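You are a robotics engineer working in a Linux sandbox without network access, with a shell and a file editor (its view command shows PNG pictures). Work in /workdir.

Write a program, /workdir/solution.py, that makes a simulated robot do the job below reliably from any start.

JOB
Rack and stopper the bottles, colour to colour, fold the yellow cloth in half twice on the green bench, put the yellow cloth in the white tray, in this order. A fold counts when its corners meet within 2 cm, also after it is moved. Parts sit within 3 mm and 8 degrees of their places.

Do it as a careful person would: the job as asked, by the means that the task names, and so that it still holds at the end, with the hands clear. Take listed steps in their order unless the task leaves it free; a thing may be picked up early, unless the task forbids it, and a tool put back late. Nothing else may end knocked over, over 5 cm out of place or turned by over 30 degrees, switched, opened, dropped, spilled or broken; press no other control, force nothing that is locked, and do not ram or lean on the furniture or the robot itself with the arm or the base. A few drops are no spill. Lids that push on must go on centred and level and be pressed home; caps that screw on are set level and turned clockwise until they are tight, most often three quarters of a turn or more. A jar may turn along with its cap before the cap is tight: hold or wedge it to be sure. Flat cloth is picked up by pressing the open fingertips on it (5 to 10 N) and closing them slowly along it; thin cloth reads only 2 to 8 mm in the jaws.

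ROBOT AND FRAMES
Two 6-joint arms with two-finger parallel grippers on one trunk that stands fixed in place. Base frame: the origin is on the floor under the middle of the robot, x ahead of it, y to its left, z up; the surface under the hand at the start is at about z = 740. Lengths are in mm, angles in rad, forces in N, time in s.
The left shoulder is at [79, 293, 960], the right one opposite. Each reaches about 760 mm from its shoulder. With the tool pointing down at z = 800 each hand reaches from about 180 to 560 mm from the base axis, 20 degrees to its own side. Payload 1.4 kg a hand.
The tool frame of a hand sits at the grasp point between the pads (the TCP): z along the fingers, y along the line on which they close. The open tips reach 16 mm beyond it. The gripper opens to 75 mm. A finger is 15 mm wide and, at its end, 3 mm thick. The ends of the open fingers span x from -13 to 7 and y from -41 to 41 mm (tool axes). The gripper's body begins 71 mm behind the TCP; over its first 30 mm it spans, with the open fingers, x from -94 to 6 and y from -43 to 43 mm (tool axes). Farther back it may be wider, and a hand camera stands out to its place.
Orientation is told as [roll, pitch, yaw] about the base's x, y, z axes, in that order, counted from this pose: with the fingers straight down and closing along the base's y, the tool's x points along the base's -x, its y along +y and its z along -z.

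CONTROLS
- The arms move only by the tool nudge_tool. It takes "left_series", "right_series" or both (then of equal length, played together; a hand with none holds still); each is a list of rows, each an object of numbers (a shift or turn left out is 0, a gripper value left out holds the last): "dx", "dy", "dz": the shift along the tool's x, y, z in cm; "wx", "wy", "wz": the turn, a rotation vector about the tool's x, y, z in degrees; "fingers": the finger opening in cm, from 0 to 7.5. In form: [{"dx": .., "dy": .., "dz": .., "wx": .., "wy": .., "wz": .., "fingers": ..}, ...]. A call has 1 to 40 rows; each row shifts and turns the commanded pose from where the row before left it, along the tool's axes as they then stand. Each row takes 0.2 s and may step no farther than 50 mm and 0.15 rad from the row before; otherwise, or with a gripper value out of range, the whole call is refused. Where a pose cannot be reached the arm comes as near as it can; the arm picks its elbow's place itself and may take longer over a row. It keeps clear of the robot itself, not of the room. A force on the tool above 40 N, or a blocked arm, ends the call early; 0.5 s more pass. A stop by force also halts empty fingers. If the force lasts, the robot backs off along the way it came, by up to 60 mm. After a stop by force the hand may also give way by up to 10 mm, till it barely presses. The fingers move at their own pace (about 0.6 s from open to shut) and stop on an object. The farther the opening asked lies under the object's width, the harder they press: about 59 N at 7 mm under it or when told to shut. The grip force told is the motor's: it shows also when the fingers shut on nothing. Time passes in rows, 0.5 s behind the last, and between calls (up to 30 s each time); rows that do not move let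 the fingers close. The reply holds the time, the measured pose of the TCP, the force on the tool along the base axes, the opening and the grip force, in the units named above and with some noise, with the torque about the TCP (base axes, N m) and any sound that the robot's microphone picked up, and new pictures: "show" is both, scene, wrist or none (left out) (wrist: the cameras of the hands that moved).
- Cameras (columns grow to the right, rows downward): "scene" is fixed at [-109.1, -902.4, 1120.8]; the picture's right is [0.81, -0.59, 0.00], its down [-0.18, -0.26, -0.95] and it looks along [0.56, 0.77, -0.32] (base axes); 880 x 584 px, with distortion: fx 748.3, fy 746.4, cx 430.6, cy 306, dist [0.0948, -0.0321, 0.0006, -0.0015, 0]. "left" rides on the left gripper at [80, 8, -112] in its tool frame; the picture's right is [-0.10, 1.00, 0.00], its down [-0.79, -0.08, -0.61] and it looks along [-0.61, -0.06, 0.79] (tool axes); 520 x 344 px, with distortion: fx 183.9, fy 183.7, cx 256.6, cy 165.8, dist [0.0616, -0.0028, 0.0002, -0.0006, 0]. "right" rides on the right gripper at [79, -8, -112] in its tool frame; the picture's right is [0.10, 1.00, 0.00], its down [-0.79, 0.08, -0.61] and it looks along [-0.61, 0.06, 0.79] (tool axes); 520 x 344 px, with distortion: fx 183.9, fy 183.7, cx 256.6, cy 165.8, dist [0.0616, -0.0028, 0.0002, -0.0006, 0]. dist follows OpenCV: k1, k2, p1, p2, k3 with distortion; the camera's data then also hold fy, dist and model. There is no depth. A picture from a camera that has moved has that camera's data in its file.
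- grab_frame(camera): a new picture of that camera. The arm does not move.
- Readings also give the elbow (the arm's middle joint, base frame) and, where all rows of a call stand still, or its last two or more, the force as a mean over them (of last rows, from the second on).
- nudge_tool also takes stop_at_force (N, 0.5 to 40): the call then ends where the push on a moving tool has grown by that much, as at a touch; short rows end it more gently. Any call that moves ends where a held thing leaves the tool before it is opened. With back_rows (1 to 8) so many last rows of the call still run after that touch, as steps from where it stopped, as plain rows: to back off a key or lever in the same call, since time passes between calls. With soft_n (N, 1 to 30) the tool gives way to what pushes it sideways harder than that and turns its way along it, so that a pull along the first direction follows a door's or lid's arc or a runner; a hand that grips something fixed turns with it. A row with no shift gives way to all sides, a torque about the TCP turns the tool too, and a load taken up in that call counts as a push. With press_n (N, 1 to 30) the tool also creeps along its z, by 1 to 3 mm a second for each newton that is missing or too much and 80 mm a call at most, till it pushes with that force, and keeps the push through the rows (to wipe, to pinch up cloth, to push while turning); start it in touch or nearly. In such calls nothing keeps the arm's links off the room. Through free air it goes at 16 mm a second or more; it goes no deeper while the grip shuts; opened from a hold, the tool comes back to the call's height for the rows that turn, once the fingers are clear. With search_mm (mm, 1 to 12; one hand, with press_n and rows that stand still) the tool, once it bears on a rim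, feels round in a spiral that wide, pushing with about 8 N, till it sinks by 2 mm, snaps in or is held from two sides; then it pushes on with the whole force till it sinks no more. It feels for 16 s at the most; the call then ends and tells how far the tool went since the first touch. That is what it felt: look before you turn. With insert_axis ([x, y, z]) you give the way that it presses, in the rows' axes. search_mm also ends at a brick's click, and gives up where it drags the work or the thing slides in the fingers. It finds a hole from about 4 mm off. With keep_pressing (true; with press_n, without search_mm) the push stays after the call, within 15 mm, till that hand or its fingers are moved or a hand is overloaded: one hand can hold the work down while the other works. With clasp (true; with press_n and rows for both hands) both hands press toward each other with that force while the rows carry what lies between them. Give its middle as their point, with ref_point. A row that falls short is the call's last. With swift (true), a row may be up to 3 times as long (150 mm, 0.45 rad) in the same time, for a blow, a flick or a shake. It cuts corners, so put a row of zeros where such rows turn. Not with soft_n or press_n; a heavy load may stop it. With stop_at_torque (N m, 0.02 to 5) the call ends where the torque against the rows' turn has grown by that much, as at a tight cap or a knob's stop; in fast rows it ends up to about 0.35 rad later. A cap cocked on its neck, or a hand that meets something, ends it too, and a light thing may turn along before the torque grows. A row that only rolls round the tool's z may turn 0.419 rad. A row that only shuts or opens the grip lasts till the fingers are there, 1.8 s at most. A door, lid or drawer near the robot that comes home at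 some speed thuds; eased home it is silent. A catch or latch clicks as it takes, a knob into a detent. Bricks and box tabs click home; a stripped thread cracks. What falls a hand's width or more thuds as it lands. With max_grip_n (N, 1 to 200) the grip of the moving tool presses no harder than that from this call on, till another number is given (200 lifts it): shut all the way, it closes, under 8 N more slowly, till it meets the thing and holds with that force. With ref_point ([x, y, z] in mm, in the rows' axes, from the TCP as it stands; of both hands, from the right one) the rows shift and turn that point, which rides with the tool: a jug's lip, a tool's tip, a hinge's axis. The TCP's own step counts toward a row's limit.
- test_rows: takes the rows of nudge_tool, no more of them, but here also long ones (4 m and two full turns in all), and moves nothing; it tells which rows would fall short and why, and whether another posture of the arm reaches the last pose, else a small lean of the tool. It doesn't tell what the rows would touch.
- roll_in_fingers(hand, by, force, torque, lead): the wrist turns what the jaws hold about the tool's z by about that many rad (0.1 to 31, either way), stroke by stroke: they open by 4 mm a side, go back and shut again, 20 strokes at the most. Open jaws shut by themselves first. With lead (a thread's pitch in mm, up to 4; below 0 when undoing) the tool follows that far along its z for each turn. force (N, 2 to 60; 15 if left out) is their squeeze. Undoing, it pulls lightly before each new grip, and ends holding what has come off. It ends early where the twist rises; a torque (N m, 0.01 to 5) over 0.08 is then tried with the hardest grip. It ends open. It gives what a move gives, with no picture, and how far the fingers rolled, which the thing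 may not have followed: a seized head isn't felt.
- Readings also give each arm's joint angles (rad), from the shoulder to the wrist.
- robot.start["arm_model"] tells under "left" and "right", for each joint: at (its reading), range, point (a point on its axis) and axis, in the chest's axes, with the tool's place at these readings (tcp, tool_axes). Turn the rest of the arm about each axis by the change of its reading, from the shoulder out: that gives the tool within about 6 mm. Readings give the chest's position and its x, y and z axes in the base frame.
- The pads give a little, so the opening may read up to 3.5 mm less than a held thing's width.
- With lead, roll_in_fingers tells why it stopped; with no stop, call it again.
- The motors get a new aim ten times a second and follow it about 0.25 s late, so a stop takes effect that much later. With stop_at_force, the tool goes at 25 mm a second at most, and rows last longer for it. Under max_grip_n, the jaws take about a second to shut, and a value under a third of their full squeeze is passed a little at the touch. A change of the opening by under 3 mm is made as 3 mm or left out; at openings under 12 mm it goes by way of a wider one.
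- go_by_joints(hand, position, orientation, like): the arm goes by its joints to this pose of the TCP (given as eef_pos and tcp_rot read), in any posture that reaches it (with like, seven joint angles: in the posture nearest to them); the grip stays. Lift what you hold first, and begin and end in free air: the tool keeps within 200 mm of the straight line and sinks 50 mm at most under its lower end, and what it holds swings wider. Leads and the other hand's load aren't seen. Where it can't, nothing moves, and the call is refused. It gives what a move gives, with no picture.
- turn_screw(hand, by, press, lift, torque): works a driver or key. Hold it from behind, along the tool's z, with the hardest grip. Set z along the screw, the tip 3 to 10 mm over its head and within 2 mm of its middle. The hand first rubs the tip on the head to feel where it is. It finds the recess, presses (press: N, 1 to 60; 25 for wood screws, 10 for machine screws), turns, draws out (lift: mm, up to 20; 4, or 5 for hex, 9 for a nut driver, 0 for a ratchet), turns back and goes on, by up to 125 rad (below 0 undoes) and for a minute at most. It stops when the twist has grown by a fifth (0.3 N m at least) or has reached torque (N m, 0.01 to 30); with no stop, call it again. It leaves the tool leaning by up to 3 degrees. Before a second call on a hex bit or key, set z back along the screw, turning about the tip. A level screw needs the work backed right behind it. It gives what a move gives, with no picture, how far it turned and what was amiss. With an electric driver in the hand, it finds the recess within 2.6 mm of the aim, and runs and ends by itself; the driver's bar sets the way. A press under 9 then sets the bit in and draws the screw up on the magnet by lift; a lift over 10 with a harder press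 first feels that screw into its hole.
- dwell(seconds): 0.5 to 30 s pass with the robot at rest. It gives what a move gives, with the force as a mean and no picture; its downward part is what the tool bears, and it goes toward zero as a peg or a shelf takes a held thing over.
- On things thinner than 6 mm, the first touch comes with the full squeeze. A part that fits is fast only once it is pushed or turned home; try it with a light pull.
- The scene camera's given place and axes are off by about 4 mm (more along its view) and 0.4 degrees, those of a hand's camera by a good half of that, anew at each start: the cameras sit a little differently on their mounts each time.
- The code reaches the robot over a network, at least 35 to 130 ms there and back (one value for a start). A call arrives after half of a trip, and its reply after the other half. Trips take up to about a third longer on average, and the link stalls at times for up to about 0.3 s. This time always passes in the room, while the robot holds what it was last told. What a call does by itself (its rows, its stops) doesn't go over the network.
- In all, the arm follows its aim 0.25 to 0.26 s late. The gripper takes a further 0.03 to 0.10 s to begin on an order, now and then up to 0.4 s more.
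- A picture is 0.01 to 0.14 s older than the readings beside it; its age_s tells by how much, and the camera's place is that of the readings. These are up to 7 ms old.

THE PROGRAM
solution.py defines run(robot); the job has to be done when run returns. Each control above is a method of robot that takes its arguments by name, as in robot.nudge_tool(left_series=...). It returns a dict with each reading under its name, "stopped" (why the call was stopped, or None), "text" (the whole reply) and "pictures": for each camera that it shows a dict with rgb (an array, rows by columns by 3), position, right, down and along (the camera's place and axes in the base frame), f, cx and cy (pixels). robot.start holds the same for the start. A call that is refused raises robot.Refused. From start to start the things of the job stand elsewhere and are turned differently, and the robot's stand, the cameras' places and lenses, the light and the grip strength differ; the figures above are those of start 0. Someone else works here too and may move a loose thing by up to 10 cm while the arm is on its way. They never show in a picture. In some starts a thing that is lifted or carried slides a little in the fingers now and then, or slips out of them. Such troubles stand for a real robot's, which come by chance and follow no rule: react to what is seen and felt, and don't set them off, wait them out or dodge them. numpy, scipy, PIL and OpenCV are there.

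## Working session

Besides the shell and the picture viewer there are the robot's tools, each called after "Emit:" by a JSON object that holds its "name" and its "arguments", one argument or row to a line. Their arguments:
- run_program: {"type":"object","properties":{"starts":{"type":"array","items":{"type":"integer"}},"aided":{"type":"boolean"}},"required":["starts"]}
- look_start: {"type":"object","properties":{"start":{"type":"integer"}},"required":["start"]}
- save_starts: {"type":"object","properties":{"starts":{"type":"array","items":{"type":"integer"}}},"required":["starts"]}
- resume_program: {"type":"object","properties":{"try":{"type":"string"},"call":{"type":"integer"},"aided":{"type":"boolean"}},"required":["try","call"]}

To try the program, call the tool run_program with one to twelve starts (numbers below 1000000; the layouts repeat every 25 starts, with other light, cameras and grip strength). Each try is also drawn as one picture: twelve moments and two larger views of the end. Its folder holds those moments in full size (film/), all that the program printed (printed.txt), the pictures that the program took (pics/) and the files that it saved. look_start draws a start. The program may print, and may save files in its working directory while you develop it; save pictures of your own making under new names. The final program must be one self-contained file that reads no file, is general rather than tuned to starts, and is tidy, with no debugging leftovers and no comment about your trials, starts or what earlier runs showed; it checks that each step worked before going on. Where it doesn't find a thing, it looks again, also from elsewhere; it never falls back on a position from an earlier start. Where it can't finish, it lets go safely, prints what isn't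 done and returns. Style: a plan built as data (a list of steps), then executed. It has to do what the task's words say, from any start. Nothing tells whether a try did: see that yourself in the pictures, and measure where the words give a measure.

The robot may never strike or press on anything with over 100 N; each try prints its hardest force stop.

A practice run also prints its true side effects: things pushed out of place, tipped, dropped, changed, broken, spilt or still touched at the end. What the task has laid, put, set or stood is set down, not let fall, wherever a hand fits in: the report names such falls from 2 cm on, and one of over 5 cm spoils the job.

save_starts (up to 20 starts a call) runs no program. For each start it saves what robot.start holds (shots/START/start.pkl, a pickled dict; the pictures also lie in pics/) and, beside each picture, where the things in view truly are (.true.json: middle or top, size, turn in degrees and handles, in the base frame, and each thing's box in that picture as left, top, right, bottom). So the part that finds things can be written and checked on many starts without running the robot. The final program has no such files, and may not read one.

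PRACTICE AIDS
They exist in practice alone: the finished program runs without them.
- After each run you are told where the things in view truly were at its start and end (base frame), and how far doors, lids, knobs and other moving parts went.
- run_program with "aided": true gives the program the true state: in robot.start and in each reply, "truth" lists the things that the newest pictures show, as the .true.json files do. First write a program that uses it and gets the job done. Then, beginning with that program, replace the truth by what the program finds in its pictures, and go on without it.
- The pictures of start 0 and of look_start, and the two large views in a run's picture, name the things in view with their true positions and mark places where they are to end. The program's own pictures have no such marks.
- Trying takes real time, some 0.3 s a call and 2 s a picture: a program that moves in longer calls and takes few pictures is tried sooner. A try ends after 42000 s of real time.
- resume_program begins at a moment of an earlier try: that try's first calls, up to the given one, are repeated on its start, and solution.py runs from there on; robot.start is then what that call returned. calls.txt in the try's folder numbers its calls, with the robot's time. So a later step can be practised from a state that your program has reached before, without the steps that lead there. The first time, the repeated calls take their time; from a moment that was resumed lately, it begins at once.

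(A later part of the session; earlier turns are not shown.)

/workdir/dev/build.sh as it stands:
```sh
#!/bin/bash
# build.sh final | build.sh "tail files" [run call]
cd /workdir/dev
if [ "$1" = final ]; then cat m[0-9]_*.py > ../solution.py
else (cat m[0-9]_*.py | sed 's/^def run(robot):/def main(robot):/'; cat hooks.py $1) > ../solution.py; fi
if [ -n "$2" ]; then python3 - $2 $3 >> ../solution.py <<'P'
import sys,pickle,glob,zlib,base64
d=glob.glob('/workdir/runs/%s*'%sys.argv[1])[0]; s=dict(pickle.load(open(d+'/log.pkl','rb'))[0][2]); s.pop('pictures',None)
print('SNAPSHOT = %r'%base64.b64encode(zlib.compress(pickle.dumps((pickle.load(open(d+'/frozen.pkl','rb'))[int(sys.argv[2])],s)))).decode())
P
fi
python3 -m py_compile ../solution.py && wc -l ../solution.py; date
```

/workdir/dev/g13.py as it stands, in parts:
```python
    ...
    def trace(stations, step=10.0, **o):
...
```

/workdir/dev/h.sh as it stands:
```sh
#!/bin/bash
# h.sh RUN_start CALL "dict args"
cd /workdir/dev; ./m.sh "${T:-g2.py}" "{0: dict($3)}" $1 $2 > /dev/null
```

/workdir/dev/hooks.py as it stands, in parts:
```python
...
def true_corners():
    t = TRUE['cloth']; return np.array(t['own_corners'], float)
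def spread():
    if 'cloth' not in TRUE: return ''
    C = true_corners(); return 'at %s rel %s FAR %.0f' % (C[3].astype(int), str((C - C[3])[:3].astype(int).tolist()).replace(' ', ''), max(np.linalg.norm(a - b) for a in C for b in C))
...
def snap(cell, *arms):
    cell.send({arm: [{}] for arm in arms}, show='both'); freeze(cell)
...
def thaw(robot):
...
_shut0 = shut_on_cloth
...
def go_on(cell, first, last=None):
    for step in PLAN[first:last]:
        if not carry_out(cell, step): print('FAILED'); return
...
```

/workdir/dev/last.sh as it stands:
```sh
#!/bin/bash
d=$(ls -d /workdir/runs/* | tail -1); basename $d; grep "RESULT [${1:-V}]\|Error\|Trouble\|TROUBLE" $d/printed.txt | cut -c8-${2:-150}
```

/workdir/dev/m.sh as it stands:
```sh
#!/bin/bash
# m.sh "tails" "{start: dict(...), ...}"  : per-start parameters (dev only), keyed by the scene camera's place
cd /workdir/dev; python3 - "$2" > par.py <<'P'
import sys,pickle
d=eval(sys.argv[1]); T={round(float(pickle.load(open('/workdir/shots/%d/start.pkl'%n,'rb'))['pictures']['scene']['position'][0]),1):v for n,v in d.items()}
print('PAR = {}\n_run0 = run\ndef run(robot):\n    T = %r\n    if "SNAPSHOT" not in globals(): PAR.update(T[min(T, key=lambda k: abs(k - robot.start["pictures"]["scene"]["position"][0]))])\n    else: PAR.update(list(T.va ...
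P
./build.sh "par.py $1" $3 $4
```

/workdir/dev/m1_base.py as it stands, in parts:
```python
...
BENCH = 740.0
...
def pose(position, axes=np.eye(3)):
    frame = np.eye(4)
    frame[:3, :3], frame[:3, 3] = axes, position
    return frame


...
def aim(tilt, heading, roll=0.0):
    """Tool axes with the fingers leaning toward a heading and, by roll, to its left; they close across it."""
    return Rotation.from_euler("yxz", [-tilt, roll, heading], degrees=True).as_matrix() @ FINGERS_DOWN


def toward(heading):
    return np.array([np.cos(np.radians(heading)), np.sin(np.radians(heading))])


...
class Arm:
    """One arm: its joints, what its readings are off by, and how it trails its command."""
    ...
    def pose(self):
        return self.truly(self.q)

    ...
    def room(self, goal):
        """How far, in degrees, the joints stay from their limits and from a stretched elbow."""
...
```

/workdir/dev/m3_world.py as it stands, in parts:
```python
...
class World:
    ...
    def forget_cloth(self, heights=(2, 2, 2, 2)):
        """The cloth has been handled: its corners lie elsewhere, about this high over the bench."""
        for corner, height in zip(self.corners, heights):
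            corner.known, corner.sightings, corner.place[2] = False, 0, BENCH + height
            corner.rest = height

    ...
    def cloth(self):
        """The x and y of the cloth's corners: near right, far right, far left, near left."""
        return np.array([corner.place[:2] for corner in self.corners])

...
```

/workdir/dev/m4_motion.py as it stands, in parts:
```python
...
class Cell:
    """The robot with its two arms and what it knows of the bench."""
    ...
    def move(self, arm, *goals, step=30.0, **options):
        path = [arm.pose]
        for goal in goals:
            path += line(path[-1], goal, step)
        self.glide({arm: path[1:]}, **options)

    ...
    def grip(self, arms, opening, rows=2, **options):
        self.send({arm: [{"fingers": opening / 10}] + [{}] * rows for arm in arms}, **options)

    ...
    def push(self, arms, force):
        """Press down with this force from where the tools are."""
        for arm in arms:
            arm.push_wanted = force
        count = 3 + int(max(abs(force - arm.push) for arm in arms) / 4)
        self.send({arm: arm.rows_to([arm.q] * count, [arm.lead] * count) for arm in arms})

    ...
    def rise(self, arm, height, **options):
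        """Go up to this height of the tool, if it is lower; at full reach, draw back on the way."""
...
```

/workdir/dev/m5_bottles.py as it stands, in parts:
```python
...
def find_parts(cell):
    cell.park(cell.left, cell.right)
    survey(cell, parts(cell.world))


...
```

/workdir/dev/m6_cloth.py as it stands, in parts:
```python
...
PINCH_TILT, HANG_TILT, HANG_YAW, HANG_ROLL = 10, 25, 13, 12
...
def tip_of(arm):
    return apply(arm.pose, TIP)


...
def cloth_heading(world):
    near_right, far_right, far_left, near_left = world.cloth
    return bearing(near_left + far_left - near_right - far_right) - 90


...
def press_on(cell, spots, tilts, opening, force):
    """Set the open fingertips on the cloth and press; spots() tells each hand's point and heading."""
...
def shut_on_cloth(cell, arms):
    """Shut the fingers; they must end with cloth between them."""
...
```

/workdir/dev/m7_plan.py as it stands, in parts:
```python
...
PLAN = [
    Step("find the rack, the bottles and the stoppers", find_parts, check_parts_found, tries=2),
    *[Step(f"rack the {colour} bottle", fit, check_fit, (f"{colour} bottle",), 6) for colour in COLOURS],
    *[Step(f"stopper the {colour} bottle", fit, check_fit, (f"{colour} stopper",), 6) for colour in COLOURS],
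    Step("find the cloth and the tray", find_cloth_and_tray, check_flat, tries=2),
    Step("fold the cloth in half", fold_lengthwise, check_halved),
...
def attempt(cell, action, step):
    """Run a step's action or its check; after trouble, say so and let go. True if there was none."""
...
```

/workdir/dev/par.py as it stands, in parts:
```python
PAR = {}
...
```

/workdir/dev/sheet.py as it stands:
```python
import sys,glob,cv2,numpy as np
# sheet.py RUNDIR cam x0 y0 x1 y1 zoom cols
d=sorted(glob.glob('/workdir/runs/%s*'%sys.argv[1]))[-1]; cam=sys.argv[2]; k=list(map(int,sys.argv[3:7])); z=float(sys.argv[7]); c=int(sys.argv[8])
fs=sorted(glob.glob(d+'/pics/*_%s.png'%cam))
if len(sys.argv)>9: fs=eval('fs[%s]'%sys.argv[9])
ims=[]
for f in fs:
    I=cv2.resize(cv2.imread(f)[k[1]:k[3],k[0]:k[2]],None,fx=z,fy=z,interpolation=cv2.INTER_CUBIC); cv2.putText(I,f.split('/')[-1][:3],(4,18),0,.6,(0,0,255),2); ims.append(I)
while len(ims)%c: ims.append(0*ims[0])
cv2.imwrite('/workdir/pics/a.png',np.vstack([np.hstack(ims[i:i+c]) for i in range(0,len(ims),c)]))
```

View /workdir/pics/a.png

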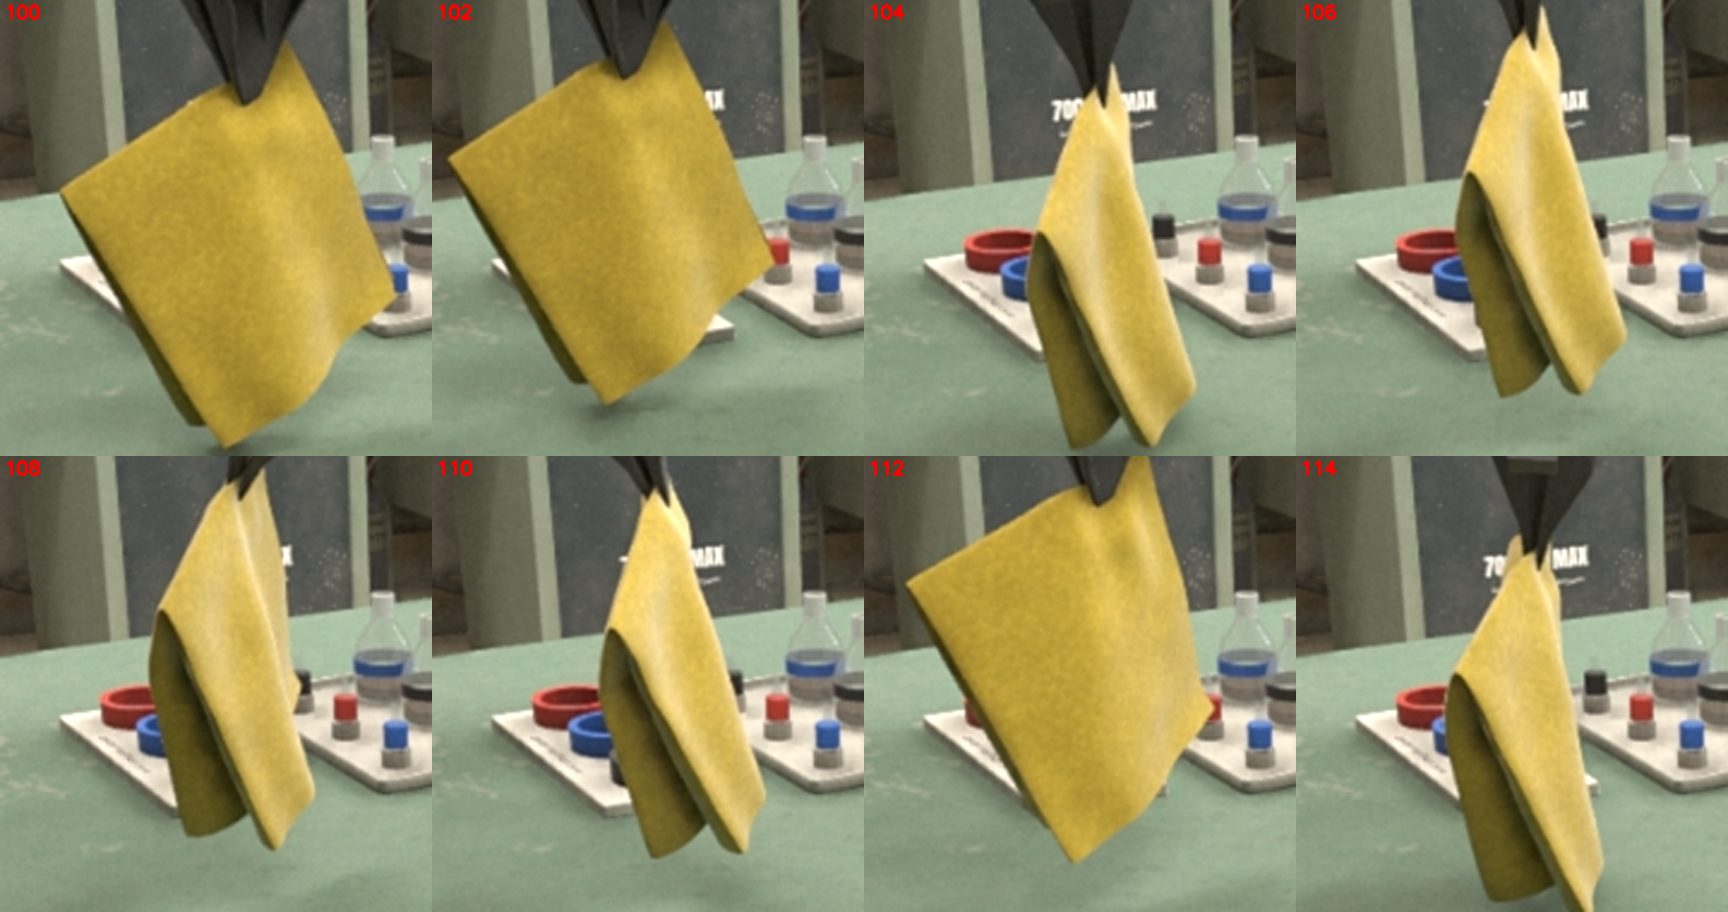

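```bash
cd /workdir/dev; ls old; ls -d ../runs/06[7-9]* ../runs/07[0-3]* | tr '\n' ' '; ./c.sh 068 069 070 071 072 | cut -c1-230; ./c.sh 033 | cut -c1-200; d=$(ls -d ../runs/068* | head -1); awk '/^def fold_lengthwise/,/^def fold_across/' $d/solution.py | head -50
```

```text
hooks.py
m1_base.py
m2_vision.py
m3_035.py
m3_world.py
m4_035.py
m4_before_land.py
m4_motion.py
m5_035.py
m5_085.py
m5_before_land.py
m5_bottles.py
m6_035.py
m6_036.py
m6_041.py
m6_057.py
m6_058.py
m6_072_mirror.py
m6_089.py
m6_094.py
m6_111.py
m7_036.py
../runs/067_start3 ../runs/068_start3 ../runs/069_start0 ../runs/070_start7 ../runs/071_start0 ../runs/071_start3 ../runs/071_start5 ../runs/071_start6 ../runs/072_start0 ../runs/072_start3 ../runs/072_start5 ../runs/072_start6 ../runs/073_start0 068/3 | {open:49,lay:m}>3.6
069/0 | {lay:m}>3.8
070/7 | {lay:x}>5.1
071/0 | {open:43,hem:30} | f1 R297,-3 L298,4 |  fold the cloth in half: the cloth is out of the right arm's reach. |  fold the cloth in half: the cloth does not lie folded in half.
071/3 | {open:48,hem:37} | f1 R297,-3 L298,4 |  fold the cloth in half: the cloth is out of the right arm's reach. |  fold the cloth in half: the cloth does not lie folded in half.
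071/5 | {open:48,hem:30} | t carry_out(cell, step): print('FAILED'); return | r: operands could not be broadcast together with shapes (3,) (2,) 
071/6 | {open:43,hem:37} | t carry_out(cell, step): print('FAILED'); return | r: operands could not be broadcast together with shapes (3,) (2,) 
072/0 | {open:43,hem:30} | f1 R5,-2 L3,-2 | in-28,2 | p -9,22/-10,22 w2.9 | s11.433051961879954>2.9 | Q 20 [16,4],[11,4],[-3,0] h11 | E 12 [8,-3],[5,0],[-2,2] |  fold the cloth in half: the left arm cannot reach [516.  -9. 838.].
072/3 | {open:48,hem:37} | f1 R11,-2 L4,-3 | in-38,1 | p -24,35/-18,24 w4.1 | s14.75566271430554>3.7 | Q 56 [-35,-43],[3,-5],[-5,-7] h15 | E 41 [-28,-25],[4,1],[-3,0] |  fold the cloth in half: the left arm cannot reach [517.  38.
072/5 | {open:48,hem:30} | f1 R3,-2 L2,0 | in-26,4 | p -20,26/-7,8 w2.2>2.2 |  fold the cloth in half again: cannot find the corners of the cloth. |  fold the cloth in half again: cannot find the corners of the cloth.
072/6 | {open:43,hem:37} | f1 R4,-1 L2,-1 | in-33,0 | p -17,26/-4,7 w2.2>2.2 | Q 187 [5,3],[-22,-67],[11,117] h4 |  fold the cloth in half again: the cloth does not lie folded in four. |  fold the cloth in half again: the cloth li
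def fold_lengthwise(cell):
    """With both hands, lift the cloth by its middle line and lay it down with the crease toward the robot."""
    world, left, right = cell.world, cell.left, cell.right

    def spots():
        near_right, far_right, far_left, near_left = world.cloth
        heading = cloth_heading(world)
        inward = SIDE_INSET * toward(heading + 90)
        return {left: ((near_left + far_left) / 2 - inward, heading - 90),
                right: ((near_right + far_right) / 2 + inward, heading + 90)}

    def course(arm, point, heading, tilt):
        side = 1 if arm is left else -1
        y = world.cloth[:, 1].mean() + side * span / 2
        return [tip_at(point, 30, tilt, heading), tip_at(point, 100, tilt, heading, 12 * side)] + [
            tip_at((x, y), height, tilt, -90 * side, roll * side) for x, height, roll in
            PAR.get('lay1', ((505, 160, 20), (505, 160, 20), (490, 132, 20), (440, 122, 20), (380, 90, 15), (290, 10, 0)))]

    expect_cloth(cell, (1, 1), (45, 25))
    cell.park(left, right)
    span = cloth_size(world)[1] - 2 * SIDE_INSET
    tilts = {arm: least_tilt(arm, lambda tilt: course(arm, *spot, tilt)) for arm, spot in spots().items()}
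    press_on(cell, spots, tilts, 6)
    before, headings = world.cloth, {arm: heading for arm, (_, heading) in spots().items()}
    span = np.linalg.norm(tip_of(left) - tip_of(right))
    courses = {arm: course(arm, tip_of(arm), headings[arm], tilts[arm]) for arm in tilts}
    world.forget_cloth()
    shut_on_cloth(cell, tilts)
    print("RESULT pinch 1", left.width, right.width)
    cell.push(tilts, 0)
    for station in zip(*courses.values()):
        cell.trace([dict(zip(courses, station))])
        print("RESULT 1way", tip_of(right).round(), tip_of(left).round(), (true_corners() - [tip_of(right)[0], before[:, 1].mean(), BENCH]).round().astype(int).tolist())
    cell.grip(tilts, 24)
    world.forget_cloth((5, 3, 3, 5))
    world.cloth_edge = tuple((tip_of(left) + tip_of(right))[:2] / 2)
    cell.move_both({arm: shifted(arm.pose, UP * 100) for arm in tilts}, step=12)
    cell.look_both(tilts, ["corner"])
    cell.park(left, right)


def fold_across(cell):Traceback (most recent call last):
  File "<stdin>", line 17, in <module>
TypeError: 'NoneType' object is not subscriptable
```

```bash
cd /workdir/dev; for s in 75 78 83 86 76; do awk -v s=$s '/^#/{n=$1} /===== fold the cloth in half again/{print s, n}' ../runs/113_start$s/printed.txt; done; python3 - <<'P'
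import pickle,numpy as np
exec(open('m1_base.py').read())
s=pickle.load(open('/workdir/shots/0/start.pkl','rb')); a=Arm('right',s); print(np.degrees(a.range).round())
TIP=np.array([5.,0,16])
def tip_at(point,height,tilt,heading,roll=0.,tip=TIP):
    axes=aim(tilt,heading,roll); return pose(np.r_[point[:2],BENCH+height]-axes@tip,axes)
for y in (-100,-50,0,50,100,150,200):
    print(y,[[int(a.room(tip_at((x,y),198,t,0,r))) for r in (0,12,24,36)] for x,t in ((300,-25),(300,-12),(300,0),(340,-12))])
P
cat > g16.py <<'P'
def main(robot):
    cell = thaw(robot); arm = cell.right; world = cell.world; P = PAR.get
    cell.move(cell.left, pose([230, 480, BENCH + 200], aim(10, 30)))
    def spots():
        heading = cloth_heading(world)
        return {arm: (world.cloth[1:3].mean(0) - P('inset', 110) * toward(heading) + 2 * toward(heading + 90), heading)}
    press_on(cell, spots, {arm: P('ptilt', 5)}, P('open', 44), 7); heading = cloth_heading(world); t0 = true_corners()
    print('RESULT VAR in', (t0[:, :2] - tip_of(arm)[:2]).round().tolist())
    _shut0(cell, [arm]); cell.push([arm], 0); point = tip_of(arm)[:2]; print('RESULT VAR p', arm.width, (true_corners() - t0)[:, :2].round().tolist())
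    def go(*poses):
        cell.trace([{arm: p} for p in poses], step=9); t = tip_of(arm); print('RESULT VAR', (t - [0, 0, BENCH]).round(), arm.width, str((true_corners() - [t[0], t[1], BENCH]).round().astype(int).tolist()).replace(' ', ''))
        if P('pics'): snap(cell, arm)
    def at(y, h, yaw=P('yaw', 0)):
        poses = [tip_at(point + [P('dx', -20), y], h, P('tilt', -20), yaw, roll) for roll in range(12, 45, 3)]
        return next((goal for goal in poses if arm.room(goal) > 12), poses[-1])
    go(tip_at(point, 30, 0, heading), tip_at(point + [0, 10], 120, P('tilt', -20), heading, 10), at(30, 205))
    if P('pics'): go(at(30, 205, 50))
    go(at(140, 205), at(135, 195))
    if P('pics'):
        for y, h in ((100, 180), (60, 165), (20, 150), (-45, 118)): go(at(y, h))
    else: go(at(60, 165), at(-45, 118))
    go(tip_at(point - [0, 140], 12, 0, 0, 32)); print('RESULT VAR', PAR, spread())
P
```

```text
75 #52
78 #50
83 #64
86 #60
76 #60
[[-148.  173.]
 [ -88.  118.]
 [   2.  175.]
 [ -88.   88.]
 [   2.  178.]
 [-118.  118.]]
-100 [[-45, -5, 4, 7], [4, 12, 18, 24], [15, 24, 31, 39], [-2, 7, 14, 19]]
-50 [[-76, -13, 5, 11], [1, 12, 21, 29], [13, 24, 34, 44], [-30, 6, 15, 23]]
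0 [[-193, -33, 4, 14], [-21, 9, 22, 33], [8, 22, 35, 48], [-119, 2, 15, 27]]
50 [[-167, -109, 2, 15], [-117, 5, 21, 35], [1, 19, 34, 50], [-131, -47, 13, 28]]
100 [[-137, -113, -61, 13], [-118, -63, 17, 35], [-106, 12, 32, 50], [-104, -80, 6, 27]]
150 [[-114, -86, -58, 4], [-93, -63, 7, 32], [-77, -49, 26, 48], [-89, -58, -27, 22]]
200 [[-108, -77, -47, -23], [-85, -52, -21, 19], [-67, -32, 0, 42], [-94, -65, -41, -14]]
```

```bash
cd /workdir/dev; ls g16.py; T=g16.py ./h.sh 113_start75 52 "pics=1"
```

```text
g16.py
```

Emit:
{"name": "resume_program", "arguments": {
  "try": "113_start75",
  "call": 52,
  "aided": true
}}

```text
start 75: the program ran to its end; ended at 122 s after 16 calls; force stops 0; side effects: bottle cloth is still touched; picture: runs/119_start75/film.png
truly, at the start (base frame, mm): bottle rack middle [440.0, 160.0, 753.0], turned -90.0 degrees; red density bottle middle [638.0, 95.0, 783.0], turned -90.0 degrees; red stopper middle [569.0, 167.0, 765.0], turned -90.0 degrees; blue density bottle middle [639.0, 239.0, 783.0], turned -90.0 degrees; blue stopper middle [568.0, 95.0, 765.0], turned -90.0 degrees; black density bottle middle [639.0, 167.0, 783.0], turned -90.0 degrees; black stopper middle [569.0, 239.0, 765.0], turned -90.0 degrees; yellow cloth middle [514.0, -160.0, 741.0], its own corners [[367.0, -326.0, 741.0], [664.0, -329.0, 742.0], [662.0, 10.0, 741.0], [364.0, 6.0, 746.0]], 100% lying open; green bench top [520.0, -160.0, 740.0], turned -90.0 degrees; cloth tray top [510.0, -490.0, 744.0], turned -90.0 degrees
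truly, at the end (base frame, mm): bottle rack middle [440.0, 160.0, 753.0], turned -90.0 degrees; red density bottle middle [638.0, 95.0, 783.0], turned -90.0 degrees; red stopper middle [569.0, 167.0, 765.0], turned -90.0 degrees; blue density bottle middle [639.0, 239.0, 783.0], turned -90.0 degrees; blue stopper middle [568.0, 95.0, 765.0], turned -90.0 degrees; black density bottle middle [639.0, 167.0, 783.0], turned -90.0 degrees; black stopper middle [569.0, 239.0, 765.0], turned -90.0 degrees; yellow cloth middle [308.0, -122.0, 859.0], its own corners [[336.0, -110.0, 758.0], [347.0, -114.0, 759.0], [343.0, -102.0, 764.0], [337.0, -108.0, 757.0]], 10% lying open; green bench top [520.0, -160.0, 740.0], turned -90.0 degrees; cloth tray top [510.0, -490.0, 744.0], turned -90.0 degrees
```

```bash
cd /workdir/dev; ./last.sh; python3 - <<'P'
import json,glob,numpy as np
f=sorted(glob.glob(sorted(glob.glob('/workdir/runs/*'))[-1]+'/pics/*scene.json'))[0]; d=json.load(open(f)); print({k:d[k] for k in d if k in('position','along')})
for p in ([310,-20,945],[310,-300,740],[450,0,740],[250,0,740]):
    v=np.array(p)-d['position']; z=v@d['along']; print(p,int(d['cx']+d['f']*(v@d['right'])/z),int(d['cy']+d['f']*(v@d['down'])/z))
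P
```

```text
119_start75
VAR in [[108.0, -164.0], [115.0, -166.0], [111.0, 173.0], [106.0, 173.0]]
VAR p 3.6 [[-15.0, 7.0], [-17.0, 7.0], [-15.0, -9.0], [-15.0, -9.0]]
VAR [ 296. -131.  203.] 3.2 [[41,22,19],[51,19,19],[47,30,24],[41,24,17]]
l.trace([{arm: p} for p in poses], step=9); t = tip_of(arm); print('RESULT VAR', (t - [0, 0, BENCH]).round(), arm.width, str((true_corners() - 
se Trouble(f"the {self.side} arm cannot reach {goal[:3, 3].round()}")
th>.Trouble: the right arm cannot reach [ 307. -138.  953.]
{'position': [84.0, -951.0, 1277.9], 'along': [0.3472, 0.7815, -0.5184]}
[310, -20, 945] 317 170
[310, -300, 740] 387 383
[450, 0, 740] 401 267
[250, 0, 740] 289 290
```

```bash
cd /workdir/dev; sed -i "/go(at(30, 205, 50))/d; s/at(30, 205))/at(30, 215))/; s/go(at(140, 205), at(135, 195))/go(at(140, 215), at(135, 200))/; s/((100, 180), (60, 165), (20, 150), (-45, 118))/((100, 186), (60, 172), (20, 155), (-45, 118))/; s/go(at(60, 165), at(-45, 118))/go(at(60, 172), at(-45, 118))/" g16.py; T=g16.py ./h.sh 113_start75 52 "pics=1"
```

```text
(no output)
```

Emit:
{"name": "resume_program", "arguments": {
  "try": "113_start75",
  "call": 52,
  "aided": true
}}

```text
start 75: the program ran to its end; ended at 142 s after 28 calls; force stops 0; side effects: bottle cloth is still touched; picture: runs/120_start75/film.png
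truly, at the start (base frame, mm): bottle rack middle [440.0, 160.0, 753.0], turned -90.0 degrees; red density bottle middle [638.0, 95.0, 783.0], turned -90.0 degrees; red stopper middle [569.0, 167.0, 765.0], turned -90.0 degrees; blue density bottle middle [639.0, 239.0, 783.0], turned -90.0 degrees; blue stopper middle [568.0, 95.0, 765.0], turned -90.0 degrees; black density bottle middle [639.0, 167.0, 783.0], turned -90.0 degrees; black stopper middle [569.0, 239.0, 765.0], turned -90.0 degrees; yellow cloth middle [514.0, -160.0, 741.0], its own corners [[367.0, -326.0, 741.0], [664.0, -329.0, 742.0], [662.0, 10.0, 741.0], [364.0, 6.0, 746.0]], 100% lying open; green bench top [520.0, -160.0, 740.0], turned -90.0 degrees; cloth tray top [510.0, -490.0, 744.0], turned -90.0 degrees
truly, at the end (base frame, mm): bottle rack middle [440.0, 160.0, 753.0], turned -90.0 degrees; red density bottle middle [638.0, 95.0, 783.0], turned -90.0 degrees; red stopper middle [569.0, 167.0, 765.0], turned -90.0 degrees; blue density bottle middle [639.0, 239.0, 783.0], turned -90.0 degrees; blue stopper middle [568.0, 95.0, 765.0], turned -90.0 degrees; black density bottle middle [639.0, 167.0, 783.0], turned -90.0 degrees; black stopper middle [569.0, 239.0, 765.0], turned -90.0 degrees; yellow cloth middle [322.0, -220.0, 745.0], its own corners [[352.0, -122.0, 742.0], [353.0, -125.0, 741.0], [372.0, -120.0, 742.0], [349.0, -115.0, 744.0]], 27% lying open; green bench top [520.0, -160.0, 740.0], turned -90.0 degrees; cloth tray top [510.0, -490.0, 744.0], turned -90.0 degrees; white tray middle [510.0, -490.0, 752.0], turned -90.0 degrees
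```

```bash
cd /workdir/dev; ./last.sh; python3 sheet.py 120 scene 260 160 480 400 2 4
```

```text
120_start75
VAR in [[107.0, -166.0], [114.0, -168.0], [110.0, 171.0], [105.0, 171.0]]
VAR p 2.8 [[-17.0, 7.0], [-19.0, 7.0], [-17.0, -8.0], [-16.0, -8.0]]
VAR [ 297. -129.  212.] 2.8 [[34,18,28],[38,10,27],[34,28,34],[20,20,27]]
VAR [297. -22. 200.] 2.8 [[29,5,15],[34,-1,13],[37,15,19],[17,6,13]]
VAR [296. -58. 185.] 2.8 [[25,13,1],[28,12,1],[39,15,5],[15,18,1]]
VAR [296. -97. 173.] 2.8 [[17,34,1],[18,30,1],[34,42,1],[11,41,1]]
VAR [ 297. -136.  156.] 2.8 [[16,59,2],[17,55,1],[34,66,1],[10,67,2]]
VAR [ 298. -202.  118.] 2.8 [[24,107,2],[25,104,1],[43,111,2],[19,115,3]]
VAR [ 314. -296.   13.] 2.8 [[38,174,2],[39,171,1],[58,176,2],[35,181,4]]
VAR {'pics': 1} at [ 349 -115  744] rel [[3,-7,-2],[4,-10,-3],[23,-5,-2]] FAR 24
```

View /workdir/pics/a.png

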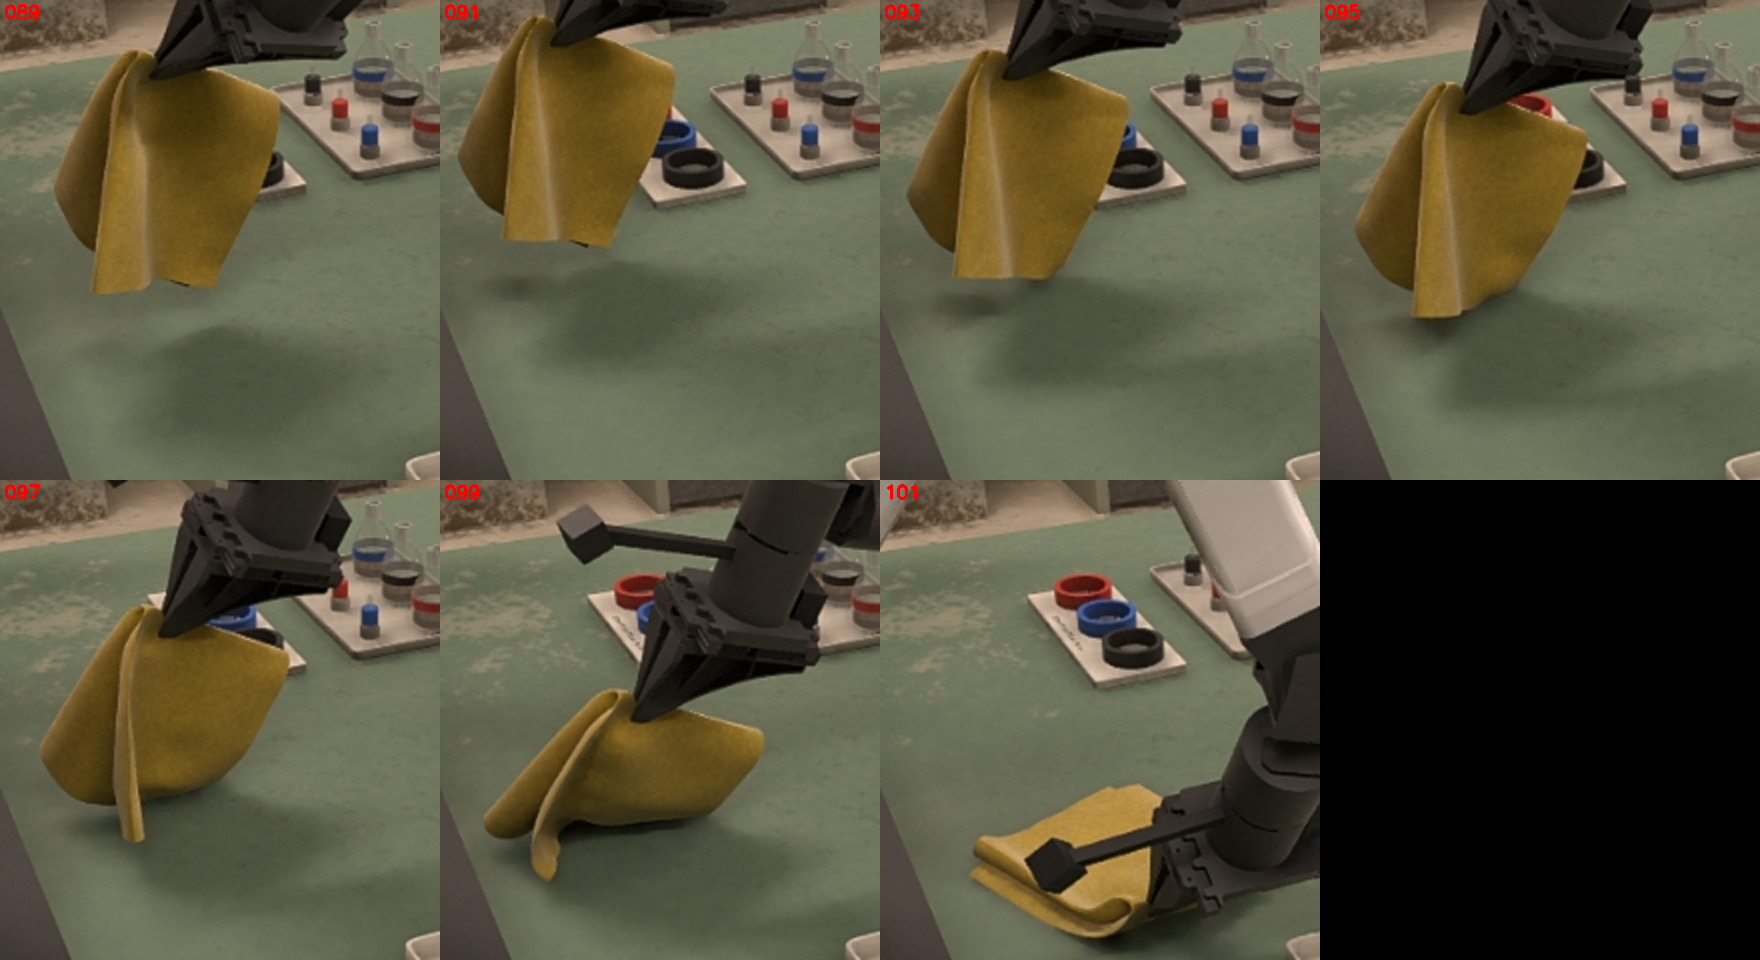

